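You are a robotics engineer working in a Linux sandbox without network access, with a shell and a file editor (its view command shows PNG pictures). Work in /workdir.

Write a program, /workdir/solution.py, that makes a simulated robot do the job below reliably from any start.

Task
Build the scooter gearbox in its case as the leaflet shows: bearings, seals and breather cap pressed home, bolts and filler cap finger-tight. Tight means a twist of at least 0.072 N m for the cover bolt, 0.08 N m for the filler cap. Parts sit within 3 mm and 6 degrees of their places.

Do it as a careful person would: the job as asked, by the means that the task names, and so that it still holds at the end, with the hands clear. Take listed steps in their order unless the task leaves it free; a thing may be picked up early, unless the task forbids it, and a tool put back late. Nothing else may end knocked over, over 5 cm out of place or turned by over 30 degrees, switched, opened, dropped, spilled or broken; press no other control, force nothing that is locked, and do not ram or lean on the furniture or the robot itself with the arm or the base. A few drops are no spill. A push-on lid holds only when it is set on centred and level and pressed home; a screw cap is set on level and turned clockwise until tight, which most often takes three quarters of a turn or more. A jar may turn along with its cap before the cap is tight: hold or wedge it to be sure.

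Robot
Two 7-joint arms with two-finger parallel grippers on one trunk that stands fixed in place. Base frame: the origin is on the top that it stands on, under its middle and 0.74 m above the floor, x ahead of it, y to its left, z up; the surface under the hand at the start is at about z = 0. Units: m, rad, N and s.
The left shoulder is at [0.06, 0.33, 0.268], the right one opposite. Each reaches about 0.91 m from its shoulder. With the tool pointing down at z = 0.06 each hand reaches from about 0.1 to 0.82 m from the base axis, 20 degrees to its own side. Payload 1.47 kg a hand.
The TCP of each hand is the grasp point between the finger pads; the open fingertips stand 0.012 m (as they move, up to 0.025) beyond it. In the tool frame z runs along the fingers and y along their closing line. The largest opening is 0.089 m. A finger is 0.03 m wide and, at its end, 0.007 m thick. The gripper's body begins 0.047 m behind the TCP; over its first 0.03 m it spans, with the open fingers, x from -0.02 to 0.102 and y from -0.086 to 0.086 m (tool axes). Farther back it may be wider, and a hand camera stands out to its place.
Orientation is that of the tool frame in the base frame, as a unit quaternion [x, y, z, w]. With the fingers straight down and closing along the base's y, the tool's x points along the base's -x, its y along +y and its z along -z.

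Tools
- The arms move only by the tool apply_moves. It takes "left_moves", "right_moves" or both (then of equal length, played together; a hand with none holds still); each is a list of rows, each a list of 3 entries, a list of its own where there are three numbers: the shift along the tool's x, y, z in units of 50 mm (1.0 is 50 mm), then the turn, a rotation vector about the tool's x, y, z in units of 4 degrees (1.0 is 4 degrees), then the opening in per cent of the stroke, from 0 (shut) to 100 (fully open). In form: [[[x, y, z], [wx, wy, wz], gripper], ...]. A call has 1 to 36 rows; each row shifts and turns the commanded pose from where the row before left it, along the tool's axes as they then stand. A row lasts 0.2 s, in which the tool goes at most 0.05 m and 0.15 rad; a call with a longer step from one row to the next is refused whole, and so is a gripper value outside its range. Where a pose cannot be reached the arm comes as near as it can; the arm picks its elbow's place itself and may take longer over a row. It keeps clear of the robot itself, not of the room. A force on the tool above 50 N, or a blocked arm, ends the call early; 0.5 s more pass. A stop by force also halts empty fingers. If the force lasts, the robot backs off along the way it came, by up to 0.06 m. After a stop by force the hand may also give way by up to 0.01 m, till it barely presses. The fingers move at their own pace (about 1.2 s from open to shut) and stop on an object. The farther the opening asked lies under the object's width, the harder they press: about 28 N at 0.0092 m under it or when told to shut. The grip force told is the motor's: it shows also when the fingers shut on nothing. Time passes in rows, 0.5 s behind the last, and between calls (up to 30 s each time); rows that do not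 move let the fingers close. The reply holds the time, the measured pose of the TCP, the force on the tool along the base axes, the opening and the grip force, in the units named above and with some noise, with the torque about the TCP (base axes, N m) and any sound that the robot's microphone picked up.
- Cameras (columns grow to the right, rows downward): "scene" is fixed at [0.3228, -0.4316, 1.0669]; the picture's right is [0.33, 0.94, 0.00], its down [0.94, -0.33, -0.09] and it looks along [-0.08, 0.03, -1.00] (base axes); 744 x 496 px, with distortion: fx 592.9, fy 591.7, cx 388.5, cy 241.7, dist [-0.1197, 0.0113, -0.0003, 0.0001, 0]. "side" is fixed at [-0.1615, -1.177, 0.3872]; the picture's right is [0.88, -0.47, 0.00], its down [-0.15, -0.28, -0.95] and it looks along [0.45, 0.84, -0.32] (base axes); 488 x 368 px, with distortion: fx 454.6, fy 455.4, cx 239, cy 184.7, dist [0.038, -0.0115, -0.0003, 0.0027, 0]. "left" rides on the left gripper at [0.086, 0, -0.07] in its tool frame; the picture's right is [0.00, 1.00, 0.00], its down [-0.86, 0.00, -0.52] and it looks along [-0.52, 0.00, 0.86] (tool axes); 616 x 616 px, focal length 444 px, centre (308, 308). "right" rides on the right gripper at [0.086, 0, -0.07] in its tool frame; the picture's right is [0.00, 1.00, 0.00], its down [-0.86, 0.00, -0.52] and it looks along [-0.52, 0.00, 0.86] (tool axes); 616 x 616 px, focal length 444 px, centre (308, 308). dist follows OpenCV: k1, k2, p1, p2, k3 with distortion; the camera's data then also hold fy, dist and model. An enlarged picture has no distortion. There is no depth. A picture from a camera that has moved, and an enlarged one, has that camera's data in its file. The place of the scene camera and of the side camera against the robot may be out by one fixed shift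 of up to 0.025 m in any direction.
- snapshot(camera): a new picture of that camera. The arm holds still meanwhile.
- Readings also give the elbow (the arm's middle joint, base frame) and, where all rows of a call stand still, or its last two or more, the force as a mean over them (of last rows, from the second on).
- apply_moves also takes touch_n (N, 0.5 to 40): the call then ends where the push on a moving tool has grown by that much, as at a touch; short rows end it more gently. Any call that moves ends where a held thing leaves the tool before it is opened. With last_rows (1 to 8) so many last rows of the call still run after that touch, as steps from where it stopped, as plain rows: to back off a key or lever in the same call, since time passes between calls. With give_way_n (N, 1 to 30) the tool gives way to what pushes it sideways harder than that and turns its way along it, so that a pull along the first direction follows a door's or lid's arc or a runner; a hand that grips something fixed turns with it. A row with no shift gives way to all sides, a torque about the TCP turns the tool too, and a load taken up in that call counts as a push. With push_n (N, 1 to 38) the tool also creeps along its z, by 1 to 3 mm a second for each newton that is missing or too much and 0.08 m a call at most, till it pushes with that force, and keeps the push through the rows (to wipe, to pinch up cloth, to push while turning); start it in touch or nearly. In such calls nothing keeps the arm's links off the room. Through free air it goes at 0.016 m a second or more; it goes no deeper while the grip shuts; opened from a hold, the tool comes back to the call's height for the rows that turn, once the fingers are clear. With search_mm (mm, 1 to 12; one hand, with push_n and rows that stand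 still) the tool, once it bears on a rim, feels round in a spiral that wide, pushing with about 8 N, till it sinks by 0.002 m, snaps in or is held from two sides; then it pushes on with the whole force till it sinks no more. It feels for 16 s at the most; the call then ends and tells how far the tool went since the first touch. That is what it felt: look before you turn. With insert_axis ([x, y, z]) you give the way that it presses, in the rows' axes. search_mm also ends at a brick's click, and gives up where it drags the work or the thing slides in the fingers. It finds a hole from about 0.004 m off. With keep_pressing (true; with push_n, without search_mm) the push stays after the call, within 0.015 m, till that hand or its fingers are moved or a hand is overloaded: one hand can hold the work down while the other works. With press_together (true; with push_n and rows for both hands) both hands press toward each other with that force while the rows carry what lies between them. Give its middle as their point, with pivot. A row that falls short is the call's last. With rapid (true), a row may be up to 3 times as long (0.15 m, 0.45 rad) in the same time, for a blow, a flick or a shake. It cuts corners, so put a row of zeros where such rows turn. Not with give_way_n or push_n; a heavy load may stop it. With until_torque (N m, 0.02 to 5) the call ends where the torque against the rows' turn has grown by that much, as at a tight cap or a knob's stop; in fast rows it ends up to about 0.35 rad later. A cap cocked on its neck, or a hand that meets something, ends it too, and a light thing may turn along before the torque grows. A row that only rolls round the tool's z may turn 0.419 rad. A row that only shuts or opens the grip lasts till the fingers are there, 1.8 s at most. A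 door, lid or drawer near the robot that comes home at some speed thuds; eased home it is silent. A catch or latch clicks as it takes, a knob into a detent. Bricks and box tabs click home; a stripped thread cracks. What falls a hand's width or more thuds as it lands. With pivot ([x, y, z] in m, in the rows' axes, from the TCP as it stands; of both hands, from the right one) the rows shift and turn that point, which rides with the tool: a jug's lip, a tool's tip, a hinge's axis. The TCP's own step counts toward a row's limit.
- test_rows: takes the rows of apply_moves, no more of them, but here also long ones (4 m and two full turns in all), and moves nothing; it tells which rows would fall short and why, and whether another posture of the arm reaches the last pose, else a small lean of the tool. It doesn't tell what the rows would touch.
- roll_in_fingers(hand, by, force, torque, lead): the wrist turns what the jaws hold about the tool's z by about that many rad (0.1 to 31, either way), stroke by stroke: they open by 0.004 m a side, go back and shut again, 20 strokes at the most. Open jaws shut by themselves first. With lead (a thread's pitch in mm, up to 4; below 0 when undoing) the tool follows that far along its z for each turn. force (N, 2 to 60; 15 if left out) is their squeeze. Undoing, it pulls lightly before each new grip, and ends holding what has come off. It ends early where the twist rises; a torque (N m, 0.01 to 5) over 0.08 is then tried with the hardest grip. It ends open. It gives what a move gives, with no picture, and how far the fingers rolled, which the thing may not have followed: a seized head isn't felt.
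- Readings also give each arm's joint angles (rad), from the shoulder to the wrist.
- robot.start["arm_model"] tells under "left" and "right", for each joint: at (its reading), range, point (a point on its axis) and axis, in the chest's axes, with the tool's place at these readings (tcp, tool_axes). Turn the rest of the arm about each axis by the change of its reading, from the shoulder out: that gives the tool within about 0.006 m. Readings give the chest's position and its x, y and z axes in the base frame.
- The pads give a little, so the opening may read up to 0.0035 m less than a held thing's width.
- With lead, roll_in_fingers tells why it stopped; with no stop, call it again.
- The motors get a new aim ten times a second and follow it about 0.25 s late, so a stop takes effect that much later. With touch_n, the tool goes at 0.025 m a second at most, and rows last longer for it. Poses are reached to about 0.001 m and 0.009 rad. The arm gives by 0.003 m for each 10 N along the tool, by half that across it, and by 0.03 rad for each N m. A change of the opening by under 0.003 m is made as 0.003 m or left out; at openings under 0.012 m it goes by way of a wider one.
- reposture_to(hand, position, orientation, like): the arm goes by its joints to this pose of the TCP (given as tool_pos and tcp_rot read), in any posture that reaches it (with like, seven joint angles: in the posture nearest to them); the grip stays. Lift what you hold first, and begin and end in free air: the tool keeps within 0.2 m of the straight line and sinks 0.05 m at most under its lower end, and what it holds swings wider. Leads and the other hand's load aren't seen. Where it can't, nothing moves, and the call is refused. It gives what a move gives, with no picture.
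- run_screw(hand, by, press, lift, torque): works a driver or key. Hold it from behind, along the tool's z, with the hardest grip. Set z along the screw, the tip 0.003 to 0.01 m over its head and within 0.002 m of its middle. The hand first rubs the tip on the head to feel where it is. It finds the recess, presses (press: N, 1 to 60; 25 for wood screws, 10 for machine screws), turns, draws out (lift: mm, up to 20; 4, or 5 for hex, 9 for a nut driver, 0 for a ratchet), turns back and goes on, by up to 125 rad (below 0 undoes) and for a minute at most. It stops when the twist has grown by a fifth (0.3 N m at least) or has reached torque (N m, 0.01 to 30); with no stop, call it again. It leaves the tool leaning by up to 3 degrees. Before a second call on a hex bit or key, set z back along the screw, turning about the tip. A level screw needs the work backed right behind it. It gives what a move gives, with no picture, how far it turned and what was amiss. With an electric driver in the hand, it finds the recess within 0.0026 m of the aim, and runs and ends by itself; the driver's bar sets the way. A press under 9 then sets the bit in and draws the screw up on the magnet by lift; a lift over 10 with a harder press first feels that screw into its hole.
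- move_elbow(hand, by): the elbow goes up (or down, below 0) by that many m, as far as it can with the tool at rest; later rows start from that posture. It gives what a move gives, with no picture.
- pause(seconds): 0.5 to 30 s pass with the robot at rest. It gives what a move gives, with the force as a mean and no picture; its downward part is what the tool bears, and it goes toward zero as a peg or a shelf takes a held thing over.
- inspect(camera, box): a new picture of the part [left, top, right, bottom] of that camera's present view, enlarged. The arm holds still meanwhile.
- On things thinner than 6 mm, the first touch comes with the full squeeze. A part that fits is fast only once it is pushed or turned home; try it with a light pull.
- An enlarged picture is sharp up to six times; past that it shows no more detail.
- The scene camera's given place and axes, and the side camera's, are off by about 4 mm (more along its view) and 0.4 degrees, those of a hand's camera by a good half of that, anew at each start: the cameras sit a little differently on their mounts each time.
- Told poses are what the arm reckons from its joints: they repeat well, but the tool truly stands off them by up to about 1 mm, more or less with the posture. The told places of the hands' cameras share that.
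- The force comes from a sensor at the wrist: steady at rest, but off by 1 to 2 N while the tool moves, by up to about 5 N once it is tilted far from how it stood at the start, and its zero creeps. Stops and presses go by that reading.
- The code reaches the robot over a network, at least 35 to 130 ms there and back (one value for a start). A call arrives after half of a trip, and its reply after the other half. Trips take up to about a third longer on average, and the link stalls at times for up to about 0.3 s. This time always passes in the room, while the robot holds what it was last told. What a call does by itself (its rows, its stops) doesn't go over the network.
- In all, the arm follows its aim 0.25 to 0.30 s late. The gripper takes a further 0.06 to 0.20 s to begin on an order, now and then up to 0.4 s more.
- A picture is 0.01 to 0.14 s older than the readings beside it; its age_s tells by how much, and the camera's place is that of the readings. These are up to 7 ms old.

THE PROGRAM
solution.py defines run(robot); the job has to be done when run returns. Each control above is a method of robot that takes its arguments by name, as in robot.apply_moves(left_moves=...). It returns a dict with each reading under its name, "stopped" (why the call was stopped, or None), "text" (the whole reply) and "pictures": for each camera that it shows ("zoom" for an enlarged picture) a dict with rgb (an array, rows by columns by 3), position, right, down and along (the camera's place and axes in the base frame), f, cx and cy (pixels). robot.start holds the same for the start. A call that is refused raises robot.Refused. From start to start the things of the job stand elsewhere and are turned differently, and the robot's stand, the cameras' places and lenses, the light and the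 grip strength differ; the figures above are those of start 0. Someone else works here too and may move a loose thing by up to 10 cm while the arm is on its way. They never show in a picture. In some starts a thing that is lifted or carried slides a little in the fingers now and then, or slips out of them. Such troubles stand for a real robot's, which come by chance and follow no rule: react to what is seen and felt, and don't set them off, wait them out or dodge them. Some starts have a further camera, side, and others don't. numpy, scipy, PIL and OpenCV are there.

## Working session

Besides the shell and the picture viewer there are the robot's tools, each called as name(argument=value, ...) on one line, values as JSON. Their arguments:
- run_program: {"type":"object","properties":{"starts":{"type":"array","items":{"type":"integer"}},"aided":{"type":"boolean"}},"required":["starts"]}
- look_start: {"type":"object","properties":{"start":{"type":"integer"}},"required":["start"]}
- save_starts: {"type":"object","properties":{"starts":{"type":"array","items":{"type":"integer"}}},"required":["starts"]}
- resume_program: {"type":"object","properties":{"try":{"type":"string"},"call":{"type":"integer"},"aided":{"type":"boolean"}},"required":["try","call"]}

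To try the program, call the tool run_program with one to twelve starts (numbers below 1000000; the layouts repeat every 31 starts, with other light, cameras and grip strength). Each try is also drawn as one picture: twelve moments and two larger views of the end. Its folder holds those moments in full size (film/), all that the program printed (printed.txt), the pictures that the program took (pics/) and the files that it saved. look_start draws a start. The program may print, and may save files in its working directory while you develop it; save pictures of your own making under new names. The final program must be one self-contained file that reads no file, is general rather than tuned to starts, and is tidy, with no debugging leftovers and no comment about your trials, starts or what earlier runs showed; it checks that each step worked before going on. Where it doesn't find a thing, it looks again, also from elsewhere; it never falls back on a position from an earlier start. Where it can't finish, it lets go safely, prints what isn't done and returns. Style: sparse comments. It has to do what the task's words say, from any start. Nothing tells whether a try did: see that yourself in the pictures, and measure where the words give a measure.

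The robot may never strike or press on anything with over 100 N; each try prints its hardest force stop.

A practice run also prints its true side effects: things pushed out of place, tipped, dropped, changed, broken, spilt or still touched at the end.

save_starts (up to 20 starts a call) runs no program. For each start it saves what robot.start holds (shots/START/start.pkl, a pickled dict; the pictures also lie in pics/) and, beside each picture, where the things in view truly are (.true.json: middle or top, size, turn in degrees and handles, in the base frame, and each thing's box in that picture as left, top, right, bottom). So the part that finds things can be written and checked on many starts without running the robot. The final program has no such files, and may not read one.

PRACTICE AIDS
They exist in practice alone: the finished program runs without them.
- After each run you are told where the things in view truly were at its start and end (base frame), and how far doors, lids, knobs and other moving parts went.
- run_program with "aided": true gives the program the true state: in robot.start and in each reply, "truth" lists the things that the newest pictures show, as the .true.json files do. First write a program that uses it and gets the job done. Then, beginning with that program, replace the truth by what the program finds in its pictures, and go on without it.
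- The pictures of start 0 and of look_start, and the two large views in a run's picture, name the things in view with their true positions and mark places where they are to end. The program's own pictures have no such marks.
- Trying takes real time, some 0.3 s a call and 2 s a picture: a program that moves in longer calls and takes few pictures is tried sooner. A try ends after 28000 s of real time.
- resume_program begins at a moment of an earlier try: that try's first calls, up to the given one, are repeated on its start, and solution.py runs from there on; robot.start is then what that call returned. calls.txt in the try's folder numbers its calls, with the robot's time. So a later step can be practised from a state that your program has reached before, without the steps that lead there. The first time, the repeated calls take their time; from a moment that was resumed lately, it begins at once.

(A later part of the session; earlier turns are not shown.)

```bash
cd /workdir && cat src/e_bench.py src/f_job.py src/z_dev.py dev/m1.py dev/m2.py dev/build.py dev/show.sh dev/off.py
```

```text
# The table

KIT = {CASE: 1, COVER: 1, GASKET: 1, FINAL_GEAR: 1, COUNTERSHAFT: 1, LARGE_BEARING: 1, MEDIUM_BEARING: 1,
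       SMALL_BEARING: 1, OUTPUT_SEAL: 1, INPUT_SEAL: 1, FILLER: 1, WASHER: 1, BOLT: 4, DOWEL: 2, BREATHER: 1,
       OUTPUT_SHAFT: 1, INPUT_SHAFT: 1}
OUTLOOKS = ((120, -670, 0), (390, -670, 0), (390, -410, 20), (320, -420, 90), (390, -150, 110), (170, -150, 180))
TRAVEL_HEIGHT = 240.0


def outline(kind, place, top):
    """Discs (x, y, radius, top) that cover a thing."""
    discs = [(0, 0, kind.radius)]
    if kind.period > np.pi:
        discs = [(*centre, LUG) for centre in BOLT_HOLES + DOWEL_HOLES]
        discs += [(*centre, radius + WALL) for centre, radius in CAVITY]
    return np.array([(*carry(place, (x, y, 0))[:2], radius, top) for x, y, radius in discs])


def room(tool, opening, discs):
    """The narrowest gap between the gripper and the discs that reach up to it."""
    x, y = np.abs(carry(inverse(tool), np.c_[discs[:, :2], 0 * discs[:, 0]])[:, None, :2] - [(0, 0), (60, 0)]).T
    tips = tool[2, 3] - tip_reach(opening)
    half = opening / 2
    gaps = [np.hypot(np.maximum(x[part] - depth, 0), np.maximum(y[part] - width, 0)) - discs[:, 2]
            + 2 * np.maximum(tips + height - discs[:, 3], 0)
            for part, depth, width, height in ((0, 15, half + 7, 0), (0, 11, half + 14, 8), (0, 20, half + 24, 38),
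                                               (0, 20, half + 42, 48), (1, 42, 50, 68), (0, 45, 60, 95))]
    return float(np.min(gaps))


class Bench:
    """Keeps track of where the case and the loose parts are."""

    def __init__(self, hand):
        self.hand = hand
        self.case = None
        self.built_up = CASE.top
        self.wanted = dict(KIT)
        self.loose = []

    def go_over(self, tool):
        """Goes to a pose from above."""
        hand = self.hand
        if distance(hand.xyz, tool[:3, 3]) > 40 or abs(wrap(yaw_of(hand.pose) - yaw_of(tool))) > 0.2:
            hand.rise_to(TRAVEL_HEIGHT)
            hand.travel(pose((0, 0, max(TRAVEL_HEIGHT - tool[2, 3], 0))) @ tool)
        else:
            hand.rise_to(tool[2, 3])
        hand.line(tool, rest=1)

    def overlook(self, x, y, yaw):
        tool = upright(0, 0, 0, yaw, -15 * DEG)
        lens = np.array([x - 35 * np.cos(yaw), y - 35 * np.sin(yaw), 350])
        self.go_over(pose(lens - carry(tool, LENS)) @ tool)
        return [self.hand.view((left, 0, left + 390, 390)) for left in (0, 226)]

    def behind_case(self, view, place):
        eye, point = view.camera[:3, 3], place[:3, 3]
        sight = [eye + (point - eye) * (eye[2] - z) / (eye[2] - point[2]) for z in (point[2], max(point[2], 70))]
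        return beyond_cavity(carry(inverse(self.case), sight)).min() < WALL

    def note(self, views, kinds):
        """Adds the parts that show in the views and are not yet accounted for."""
        for kind in kinds:
            found = [(score, view, place) for view in views for score, place in search(view, kind)]
            for score, view, place in sorted(found, key=lambda entry: -entry[0]):
                if len(self.places(kind)) >= self.wanted[kind] or score < 0.45:
                    break
                if place[1, 3] > 10 or kind is not CASE and self.case is not None and self.behind_case(view, place):
                    continue
                discs = np.vstack([outline(*thing, 0) for thing in self.loose] + [(0, 1e3, 0, 0)])
                if (np.linalg.norm(discs[:, :2] - place[:2, 3], axis=1) > discs[:, 2] + min(kind.radius, 20) - 3).all():
                    if kind is WASHER:
                        place = best_turn(view, RAILS, place, np.pi)[1]
                    self.loose.append((kind, level(*place[:3, 3], yaw_of(place))))
                    if kind is CASE:
                        self.case = place

    def places(self, kind):
        return [place for other, place in self.loose if other is kind]

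    def forget(self, place):
        self.loose = [thing for thing in self.loose if thing[1] is not place]

    def survey(self, shift=0.0):
        views = [view for x, y, yaw in OUTLOOKS for view in self.overlook(x + shift, y + shift, yaw * DEG)]
        self.loose = [thing for thing in self.loose if thing[0] is CASE]
        self.note(views, [kind for kind in KIT if len(self.places(kind)) < self.wanted[kind]])

    def calibrate(self):
        """Finds the camera's true place on the hand by turning the wrist over the case."""
        x, y, _ = self.case[:3, 3]
        views, places = [], []
        for turn in (50, 140, 230, 320):
            self.go_over(upright(x, y, 235, bearing_of((x, y)) + turn * DEG))
            view = self.hand.view()
            for _, place in search(view, CASE, level(x, y, CASE.top), 30)[:1]:
                views.append(view)
                places.append(place)
        if len(views) < 4:
            raise Trouble("the case does not show from all sides")
        middle = level(*np.mean(places, 0)[:2, 3], CASE.top, yaw_of(places[0]))
        offsets = [(middle - place)[:3, 3] @ view.camera[:3, :3] for view, place in zip(views, places)]
        self.hand.mount[:] = self.hand.mount @ pose(np.mean(offsets, 0))
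        self.case, share = fit(views, CASE.edges, middle, (5, 5, 0.01, 0.005, 0.005, 0.03), (3, 2, 1, 0.5, 0.3),
                               (3, 3, 5, 0.01, 0.01, 1e-6))
        if share < 0.7:
            raise Trouble("the views of the case disagree")

    def where(self, kind):
        """The last known pose of a loose part; looks round again if there is none."""
        for shift in (0, 50, -50):
            if self.places(kind):
                break
            self.survey(shift)
        if not self.places(kind):
            raise GiveUp(f"the {kind.name} is nowhere to be seen")
        return self.places(kind)[0]

    def obstacles(self, apart_from):
        """Discs for all that stands round a place; the leaflet is taken to stand close behind the parts."""
        discs = [outline(kind, place, kind.top) for kind, place in self.loose if place is not apart_from]
        discs += [[(*carry(self.case, (*centre, 0))[:2], 9, self.built_up) for centre in (INPUT, OUTPUT)]]
        back = max(apart_from[0, 3] + 40, self.case[0, 3] + 235)
        discs += [[(back + 1000 + 0.3 * z, apart_from[1, 3], 1000, z + 20) for z in range(0, 200, 20)]]
        return np.vstack(discs + [(*SHOULDER[:2], 70, 300)])


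# Handling

@dataclass(frozen=True)
class Grasp:
    """The fingertips go depth below the part's top and close on width, at a spot of the part."""
    depth: float
    width: float
    spot: tuple = (0.0, 0.0)
    play: float = 12.0


GRASPS = {
    LARGE_BEARING: Grasp(6.5, 39.6), MEDIUM_BEARING: Grasp(6, 34.6), SMALL_BEARING: Grasp(5.5, 31.6),
    OUTPUT_SHAFT: Grasp(28, 16.8), INPUT_SHAFT: Grasp(28, 14.7), COUNTERSHAFT: Grasp(10.5, 14.7),
    FINAL_GEAR: Grasp(8.5, 30), WASHER: Grasp(4.5, 26), DOWEL: Grasp(8, 12), BOLT: Grasp(7.5, 13, play=10),
    OUTPUT_SEAL: Grasp(5.5, 31.5), INPUT_SEAL: Grasp(5.5, 25.5), BREATHER: Grasp(9, 14.5), FILLER: Grasp(10, 24.5),
}
UPRIGHT = (2.0, 2.0, 1.0, 0.004, 0.004)


class Fitter:
    def __init__(self, robot):
        self.hand = Hand(robot, "right")
        self.bench = Bench(self.hand)
        self.kind = None
        self.held = None

    def grasp_pose(self, kind, place, yaw):
        grasp = GRASPS[kind]
        x, y, z = carry(place, (*grasp.spot, -grasp.depth))
        return upright(x, y, z + tip_reach(grasp.width), yaw)

    def best_yaw(self, kind, place, yaws):
        grasp, discs = GRASPS[kind], self.bench.obstacles(place)

        def merit(yaw):
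            gap = room(self.grasp_pose(kind, place, yaw), grasp.width + grasp.play, discs)
            wrist = abs(wrist_angle(place[:2, 3], yaw))
            return min(gap, 15) - 100 * max(wrist - 2.8, 0) - 0.5 * abs(wrap(yaw - yaw_of(self.hand.pose)))

        return max(yaws, key=merit)

    def look_closely(self, kind, place):
        """The part's pose as seen from just above it, or None."""
        view = self.hand.view_of(carry(place, ((0, 0, 0), (0, 0, -kind.height))), kind.radius + 14)
        for _, guess in search(view, kind, place, 14)[:1]:
            found, share = fit([view], kind.edges, guess, (*UPRIGHT, 0.1 if kind.period else 1e-3))
            note("look", kind.name, found[:3, 3] - place[:3, 3], share)
            if share > 0.4:
                return found
        return None

    def pick(self, kind):
        hand, bench, grasp = self.hand, self.bench, GRASPS[kind]
        known = bench.where(kind)
        yaws = np.arange(0, 2 * np.pi, 10 * DEG)
        if kind is BOLT:
            yaws = yaw_of(known) + np.arange(30, 360, 60) * DEG
        if kind is WASHER:
            yaws = yaw_of(known) + np.array([90, 270]) * DEG
        yaw = self.best_yaw(kind, known, yaws)
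        hand.asked = grasp.width + grasp.play
        bench.go_over(pose((0, 0, grasp.depth + 45)) @ self.grasp_pose(kind, known, yaw))
        place = self.look_closely(kind, known)
        if place is None:
            bench.forget(known)
            bench.note(bench.overlook(*known[:2, 3], yaw), [kind])
            raise Trouble(f"the {kind.name} is no longer where it was")
        if kind is BOLT:
            yaw += wrap(yaw_of(place) - yaw_of(known), kind.period)
        tool = self.grasp_pose(kind, place, yaw)
        hand.line(pose((0, 0, grasp.depth + 8)) @ tool, step=15, touch_n=5)
        if hand.line(tool, step=3, rest=1, touch_n=5):
            raise Trouble(f"the fingers met something beside the {kind.name}")
        dev_reference(self, kind, place)
        hand.grip(0)
        note("grip", hand.opening, hand.xyz - tool[:3, 3])
        if abs(hand.opening - grasp.width) > 2.5:
            raise Trouble(f"the fingers missed the {kind.name}")
        self.kind = kind
        self.held = inverse(hand.pose) @ place
        self.held[1, 3] = 0 if grasp.spot == (0, 0) else self.held[1, 3]
        bench.forget(known)
        hand.shift(z=25, step=5)

    def check_hold(self):
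        """Measures how the part sits in the fingers."""
        hand, kind = self.hand, self.kind
        expected = hand.pose @ self.held
        view = hand.view_of(carry(expected, kind.edges[:, :3]), 5)
        place, share = fit([view], kind.edges, expected, (1, 1, 1, 0.02, 0.02, 0.05 if kind.period else 1e-3))
        change = inverse(pose(expected[:3, 3])) @ place
        new = inverse(hand.pose) @ place
        note("hold", self.held[:3, 3], new[:3, 3], new[:2, 2] / DEG, share)
        self.held = new

    def locate(self, edges, place):
        """Measures the work anew from where the hand now is."""
        found, share = fit([self.hand.view()], edges, place, (1, 1, 0.5, 0.002, 0.002, 0.003), (1.5, 0.7, 0.35))
        note("locate", found[:3, 3] - place[:3, 3], (yaw_of(found) - yaw_of(place)) / DEG, share)
        return found

    def holding_at(self, top, yaw):
        """The tool pose, at a bearing, that holds the part level with its top at a point."""
        turn = wrap(yaw - yaw_of(inverse(self.held)))
        return level(*top, turn) @ inverse(self.held)

    @property
    def top(self):
        return (self.hand.pose @ self.held)[:3, 3]

    def hover(self, kind, spot, height, yaw, gap):
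        """Brings the held part over its seat and measures both; gives the place of the part's top when home."""
        bench = self.bench
        bench.go_over(self.holding_at(carry(bench.case, (*spot, bench.built_up - CASE.top + kind.height + gap)), yaw))
        self.check_hold()
        return carry(self.locate(CASE.edges, bench.case), (*spot, height - CASE.top))

    def line_up(self, top, yaw):
        """Lowers the part to a point just short of its seat and makes sure that it is centred there."""
        hand = self.hand
        hand.line(self.holding_at(top + (0, 0, 8), yaw), step=15, touch_n=8)
        for _ in range(4):
            hand.line(self.holding_at(top, yaw), step=4, touch_n=8)
            foot = carry(hand.pose @ self.held, (0, 0, -self.kind.height))
            note("lined", foot - top)
            if distance(foot, top) < 0.5:
                break
            hand.shift(z=4)

    def sink(self, top, yaw, force=6):
        """Lowers the part gently; gives how far short of the point it stops."""
        self.hand.line(self.holding_at(top, yaw), step=2, touch_n=force)
        note("sunk", self.top - top, self.hand.force)
        return self.top[2] - top[2]

    def let_go(self, play=4.0):
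        hand = self.hand
        hand.grip(hand.opening + play)
        hand.shift(z=GRASPS[self.kind].depth + 6, step=5)
        self.bench.wanted[self.kind] -= 1
        self.kind = None

    def press(self, top, yaw, opening):
        """Presses a part home with the fingertips."""
        hand = self.hand
        tool = upright(*top + (0, 0, tip_reach(opening)), yaw)
        hand.grip(opening)
        hand.line(pose((0, 0, -3)) @ tool, step=1.5, touch_n=4)
        note("touch", hand.tips - top[2])
        for force in (15, 28, 38, 46):
            if not hand.snapped:
                hand.bear_down(force)
                note("press", hand.tips - top[2], hand.force, hand.snapped)
        hand.line(pose((0, 0, 8)) @ tool, step=5)


import sys, time, json, pickle, base64, zlib
np.set_printoptions(precision=2, suppress=True, linewidth=200)
LOG = open('log.txt', 'w')
def fmt(a):
    if isinstance(a, (float, np.floating)): return f'{a:.2f}'
    return str(a)
ERR = open('err.txt', 'w')
def note(*a):
    if a and isinstance(a[0], str) and a[0] == 'err': ERR.write(f'{SPY[0].n} ' + ' '.join(f'{x:.2f}' for x in np.r_[a[1], a[2]]) + '\n'); ERR.flush(); return
    LOG.write('   ' + ' '.join(fmt(x) for x in a) + '\n'); LOG.flush()
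class Spy:
    def __init__(self, robot, n):
        self._r, self.n = robot, n
        self.start, self.Refused = robot.start, robot.Refused
    def __getattr__(self, name):
        def call(**k):
            try: r = getattr(self._r, name)(**k)
            except self.Refused as e:
                self.n += 1; LOG.write(f'{self.n} {name} REFUSED {e}\n'); raise
            self.n += 1
            s = f'{self.n} {name[:6]}'
            for key, v in k.items():
                if key.endswith('_moves'):
                    s += f' {key[0]}{len(v)} d={np.round(50*np.sum([x[0] for x in v],0),1)} w={np.round(4*np.sum([x[1] for x in v],0),1)} g={v[-1][2]*.888:.1f}'
                elif key not in ('position', 'orientation', 'like', 'hand', 'camera'): s += f' {key}={v}'
            if 'right_tool_pos' in r and name not in ('inspect', 'snapshot'):
                R = Rotation.from_quat(r['right_tcp_rot']).as_matrix()
                s += f" -> t={r['t']:.0f} p={np.round(1000*np.array(r['right_tool_pos']),1)} yaw={yaw_of(R)/DEG:.1f} tilt={np.round(R[:2,2]/DEG,1)} F={np.round(r['right_force'],1)} T={np.round(r['right_torque'],2)} o={1000*r['right_opening']:.1f}/{r['right_grip_force']:.0f}"
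            if r.get('stopped'): s += " STOP " + r['stopped'].replace('the force on the tool changed by as much as was asked', 'touch').split('; the commanded pose now')[0]
            extra = [l for l in r['text'].split('\n') if l.strip() and not l.startswith(('t:', 'left_', 'right_', 'chest', 'truth', 'stopped')) and 'joints allow' not in l]
            if name not in ('inspect', 'snapshot') and extra: s += ' || ' + ' '.join(extra)[:400]
            LOG.write(s + '\n'); LOG.flush()
            return r
        return call
KINDS = {k.name: k for k in KIT}
def freeze(f):
    b = f.bench
    d = dict(aim=f.hand.aim, mount=f.hand.mount, asked=f.hand.asked, held=f.held, kind=f.kind and f.kind.name,
             loose=[(k.name, p) for k, p in b.loose], wanted={k.name: n for k, n in b.wanted.items()},
             bench={k: v for k, v in vars(b).items() if k not in ('hand', 'loose', 'wanted')},
             own={k: v for k, v in vars(f).items() if k not in ('hand', 'bench', 'kind', 'held', 'other')})
    return base64.b64encode(zlib.compress(pickle.dumps(d, 2))).decode()
def thaw(f, text):
    d = pickle.loads(zlib.decompress(base64.b64decode(text))); b = f.bench
    f.hand.aim = d['aim']; f.hand.mount[:] = d['mount']; f.hand.asked = d['asked']; f.held = d['held']; f.kind = KINDS.get(d['kind'])
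    b.loose = [(KINDS[k], p) for k, p in d['loose']]; b.wanted = {KINDS[k]: n for k, n in d['wanted'].items()}
    vars(b).update(d['bench']); vars(f).update(d['own'])
def mark(f, name):
    f.hand.stay(1)
    with open('state.jsonl', 'a') as o: o.write(json.dumps(dict(name=name, call=f.hand.robot.n, state=freeze(f))) + '\n')
    LOG.write(f'===== {name} at call {f.hand.robot.n}\n'); LOG.flush()
def begin(robot):
    f = Fitter(Spy(robot, RESUME['call'] if RESUME else 0))
    if RESUME: thaw(f, RESUME['state'])
    SPY.append(f.hand.robot)
    return f
def save(view, name, items=(), scale=1):
    im = np.ascontiguousarray(np.clip(view.rgb[..., ::-1], 0, 255).astype(np.uint8))
    im = cv2.resize(im, None, fx=scale, fy=scale, interpolation=cv2.INTER_CUBIC)
    for edges, place in items:
        for u in view.sighted(edges, place)[2]:
            cv2.circle(im, tuple(np.round(((u + .5) * scale - .5) * 16).astype(int)), 12, (0, 255, 0), -1, cv2.LINE_AA, 4)
    cv2.imwrite(name + '.jpg', im)
_fit = fit
SPY = []
def fit(views, edges, start, *a, **k):
    r = _fit(views, edges, start, *a, **k)
    if len(views) == 1 and not (len(a) > 1 and a[1] == (3, 1.5)) and SPY:
        save(views[0], f'fit_{SPY[0].n:04d}', [(edges, r[0])])
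        with open('fits.jsonl', 'a') as o: o.write(json.dumps(dict(n=SPY[0].n, kind=[k.name for k in KIT if k.edges is edges], by=sys._getframe(1).f_code.co_name, start=start.tolist(), found=r[0].tolist(), share=r[1], told=views[0].told.tolist(), tool=views[0].tool.tolist(), mount=views[0].mount.tolist())) + '\n')
    return r

def dev_reference(f, kind, place):
    v = f.hand.view_of(carry(place, kind.edges[:, :3]), 5)
    r, share = fit([v], kind.edges, place, (1, 1, 1, 0.02, 0.02, 0.05 if kind.period else 1e-3))
    note('ref', r[:3, 3] - place[:3, 3], r[:2, 2] / DEG, share)
def run(robot):
    f = begin(robot); hand, bench = f.hand, f.bench
    left = Hand(hand.robot, 'left')
    left.rise_to(390); left.line(upright(320,170,400,-20*DEG))
    bench.survey()
    bench.calibrate()
    note(bench.case, hand.mount)
    mark(f, 'start')
    for kind, spot, turn in ((SMALL_BEARING, INPUT, 0), (MEDIUM_BEARING, COUNTER, 180), (LARGE_BEARING, OUTPUT, 180)):
        f.pick(kind)
        yaw = yaw_of(bench.case) + turn * DEG
        seat = f.hover(kind, spot, 15.7 + kind.height, yaw, 20)
        hand.snapped = False
        f.line_up(seat + (0, 0, 10), yaw)
        f.sink(np.r_[seat[:2], seat[2] - kind.height + 8 + GRASPS[kind].depth + 0.8], yaw)
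        hand.view()
        f.let_go(3)
        f.press(seat, yaw, 0)
        note(hand.reply.keys())
        mark(f, kind.name)
    for kind, spot, turn, z in ((OUTPUT_SHAFT, OUTPUT, 180, 112), (INPUT_SHAFT, INPUT, 0, 100)):
        f.pick(kind)
        yaw = yaw_of(bench.case) + turn * DEG
        seat = f.hover(kind, spot, z, yaw, 10)
        f.line_up(seat + (0, 0, 11), yaw)
        if f.sink(seat + (0, 0, -2), yaw) > 3:
            hand.bear_down(8); note(f.top - seat)
        hand.view()
        f.let_go(6)
        hand.shift(z=30); v = hand.view_of(seat, 20)
        note('rest', fit([v], kind.edges, level(*seat), (2, 2, 1, .02, .02, .001), (2, 1, .5, .25))[0][:3, 3] - seat)
        mark(f, kind.name)
def rest(f, kind, seat):
    hand = f.hand
    hand.shift(z=30); v = hand.view_of(carry(level(*seat), kind.edges[:, :3]), 10)
    g = level(*seat)
    if kind.period: g = best_turn(v, kind.edges, g, kind.period)[1]
    r = fit([v], kind.edges, g, (2, 2, 1, .02, .02, .05 if kind.period else .001), (2, 1, .5, .25))
    note('rest', r[0][:3, 3] - seat, r[0][:2, 2] / DEG, r[1])
def seat_test(f, seat, yaw):
    hand = f.hand
    f.sink(seat + (0, 0, -4), yaw)
    for n in (1, 4):
        hand.bear_down(n); note('bear', f.top - seat, hand.force)
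    hand.shift(z=1.5)
    hand.view()
def run(robot):
    f = begin(robot); hand, bench = f.hand, f.bench
    bench.forget(bench.where(WASHER)); bench.forget(bench.where(COUNTERSHAFT)); bench.forget(bench.where(FINAL_GEAR))
    bench.note(bench.overlook(350, -600, 0) + bench.overlook(390, -410, 20 * DEG), [WASHER, COUNTERSHAFT, FINAL_GEAR])
    for kind, spot, turn, z in ((OUTPUT_SHAFT, OUTPUT, 180, 112), (INPUT_SHAFT, INPUT, 0, 100), (COUNTERSHAFT, COUNTER, 180, 71), (FINAL_GEAR, OUTPUT, 180, 66), (WASHER, COUNTER, 180, 61)):
        f.pick(kind)
        yaw = yaw_of(bench.case) + turn * DEG
        seat = f.hover(kind, spot, z, yaw, 10)
        mark(f, kind.name + ' above')
        f.line_up(seat + (0, 0, {COUNTERSHAFT: 20, FINAL_GEAR: 70, WASHER: 15}.get(kind, 11)), yaw)
        seat_test(f, seat, yaw)
        f.let_go(6)
        rest(f, kind, seat)
        bench.built_up = 112
        mark(f, kind.name)
    for spot in DOWEL_HOLES:
        kind = DOWEL
        f.pick(kind)
        yaw = yaw_of(bench.case) + (90 if spot[1] < 0 else 270) * DEG + 15 * DEG
        seat = f.hover(kind, spot, 73, yaw, 10)
        f.line_up(seat + (0, 0, 11), yaw)
        seat_test(f, seat, yaw)
        f.let_go(6)
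        hand.snapped = False
        hand.grip(0); hand.shift(z=-16, step=1.5, touch_n=4); note('tips', hand.tips - seat[2])
        for n in (5, 12, 20):
            hand.bear_down(n); note('tips', hand.tips - seat[2], hand.force)
        hand.shift(z=15, step=5)
        rest(f, kind, seat)
        mark(f, kind.name + str(spot[1] > 0))
"""build.py main.py [try mark]"""
import sys,json,glob
src=''.join(open(f).read() for f in sorted(glob.glob('/workdir/src/[a-y]_*.py')))
res=None
if len(sys.argv)>2:
    d=glob.glob(f'/workdir/runs/{sys.argv[2]}*')[0]
    res=[r for r in map(json.loads,open(d+'/state.jsonl')) if r['name']==sys.argv[3]][-1]
    print(d.split('/')[-1],'call',res['call'])
open('/workdir/solution.py','w').write(src+f'RESUME = {res!r}\n'+open('/workdir/src/z_dev.py').read()+open(sys.argv[1]).read())
import py_compile; py_compile.compile('/workdir/solution.py',cfile='/tmp/x.pyc',doraise=True)
#!/bin/bash
# show.sh run [from-call] [to-call]: condensed log
f=$(ls -d /workdir/runs/$1*|head -1)/log.txt
awk -v a=${2:-0} -v b=${3:-99999} '/^[0-9]+ /{n=$1} n>=a && n<=b' $f | grep -v -E '^[0-9]+ (inspec|snapsh|repost ->.*o=[0-9./]*$)' | sed -E 's/ w=\[-?0\. +-?0\. +-?0\. *\]//; s/ w=\[ *-?0\. +-?0\. +-?0\. *\]//; s/apply_ //; s/ +/ /g; s/stopped in row/row/; s/ \(right hand\)//' | cut -c1-${W:-220}
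import json,glob,os,sys
SRC=['a_head','b_parts','c_vision','d_hand']
for n in SRC: exec(compile(open(f'/workdir/src/{n}.py').read(),n,'exec'))
def load(png,mount=None):
    d=json.load(open(png[:-4]+'.json')); d['rgb']=cv2.imread(png)[...,::-1]
    d.setdefault('cx',308); d.setdefault('cy',308); d.setdefault('f',444)
    v=View(d,None,np.eye(4) if mount is None else mount); v.name=png
    L=np.eye(4); L[:3,:3]=LENS_AXES; L[:3,3]=LENS
    L[:3,:3]=Rotation.from_matrix(LENS_AXES).as_matrix()
    v.tool=v.told@inverse(L)
    return v
def truth(s):
    out=[]
    for f in glob.glob(f'/workdir/shots/{s%31}/pics/*.true.json'):
        for t in json.load(open(f))['things']:
            if not any(o['name']==t['name'] and np.allclose(o['centre'],t['centre'],atol=.002) for o in out): out.append(t)
    return out
def draw(v,items,out=None,scale=1):
    im=np.ascontiguousarray(np.clip(v.rgb[...,::-1],0,255).astype(np.uint8))
    im=cv2.resize(im,None,fx=scale,fy=scale,interpolation=cv2.INTER_CUBIC)
    for edges,place,col in items:
        for u in v.project(carry(place,edges[:,:3])):
            if abs(u).max()<5000: cv2.circle(im,tuple(np.round(((u+.5)*scale-.5)*16).astype(int)),12,col,-1,cv2.LINE_AA,4)
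    if out: cv2.imwrite(out,im)
    return im
import pickle,base64,zlib
def state(run,name=None):
    d=glob.glob(f'/workdir/runs/{run}*')[0]
    r=[r for r in map(json.loads,open(d+'/state.jsonl')) if name in (None,r['name'])][-1]
    return pickle.loads(zlib.decompress(base64.b64decode(r['state'])))
def pics(run,kind='zoom'): return sorted(glob.glob(glob.glob(f'/workdir/runs/{run}*')[0]+f'/pics/*{kind}.png'))
def plan_img(v,frame,half,step,rs=()):
    p=Plan(v,frame,half,step); im=np.ascontiguousarray(np.clip(p.rgb[...,::-1]*p.valid[...,None],0,255).astype(np.uint8))
    for r in rs: cv2.circle(im,(p.middle*16,p.middle*16),int(r/step*16),(0,255,0),1,cv2.LINE_AA,4)
    return im
def refine(obs,make,p0,steps,reach=(1.0,.5,.3)):
    """obs: [(view, pose, spread)], make(params)->edges; alternate pose fits and a joint solve."""
    from scipy.optimize import least_squares
    p=np.array(p0,float); poses=[o[1] for o in obs]
    for rc in np.repeat(reach,2):
        data=[]
        E=make(p)
        for (v,_,sp),pl in zip(obs,poses):
            idx=np.array([len(v.sighted(E[i:i+1],pl)[0])>0 for i in range(len(E))])
            pts,n,off,w=v.match(E,pl,rc); tgt=(v.project(pts)*n).sum(1)+off
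            data.append((idx,n,tgt,w,v.grain(pl[:3,3])))
        def res(x):
            E=make(x[:len(p)]); out=[(x[:len(p)]-p0)/steps*0.3]
            for k,((v,st,sp),pl,(idx,n,tgt,w,g)) in enumerate(zip(obs,poses,data)):
                d=x[len(p)+6*k:len(p)+6*k+6]; P=pl@pose(d[:3],d[3:])
                r=((v.project(carry(P,E[idx,:3]))*n).sum(1)-tgt)*g/0.05*np.sqrt(w); r=r/np.sqrt(np.sqrt(1+(r/2)**2))
                c=inverse(st)@P; out+= [r,np.r_[c[:3,3],turn_of(c)]/sp]
            return np.concatenate(out)
        s=least_squares(res,np.r_[p,np.zeros(6*len(obs))],x_scale=np.r_[steps,np.tile([.1,.1,.1,.002,.002,.002],len(obs))],max_nfev=15)
        p=s.x[:len(p)]; poses=[pl@pose(s.x[len(p)+6*k:][:3],s.x[len(p)+6*k:][3:6]) for k,pl in enumerate(poses)]
    return p,poses
np.set_printoptions(precision=2,suppress=True,linewidth=200)
```

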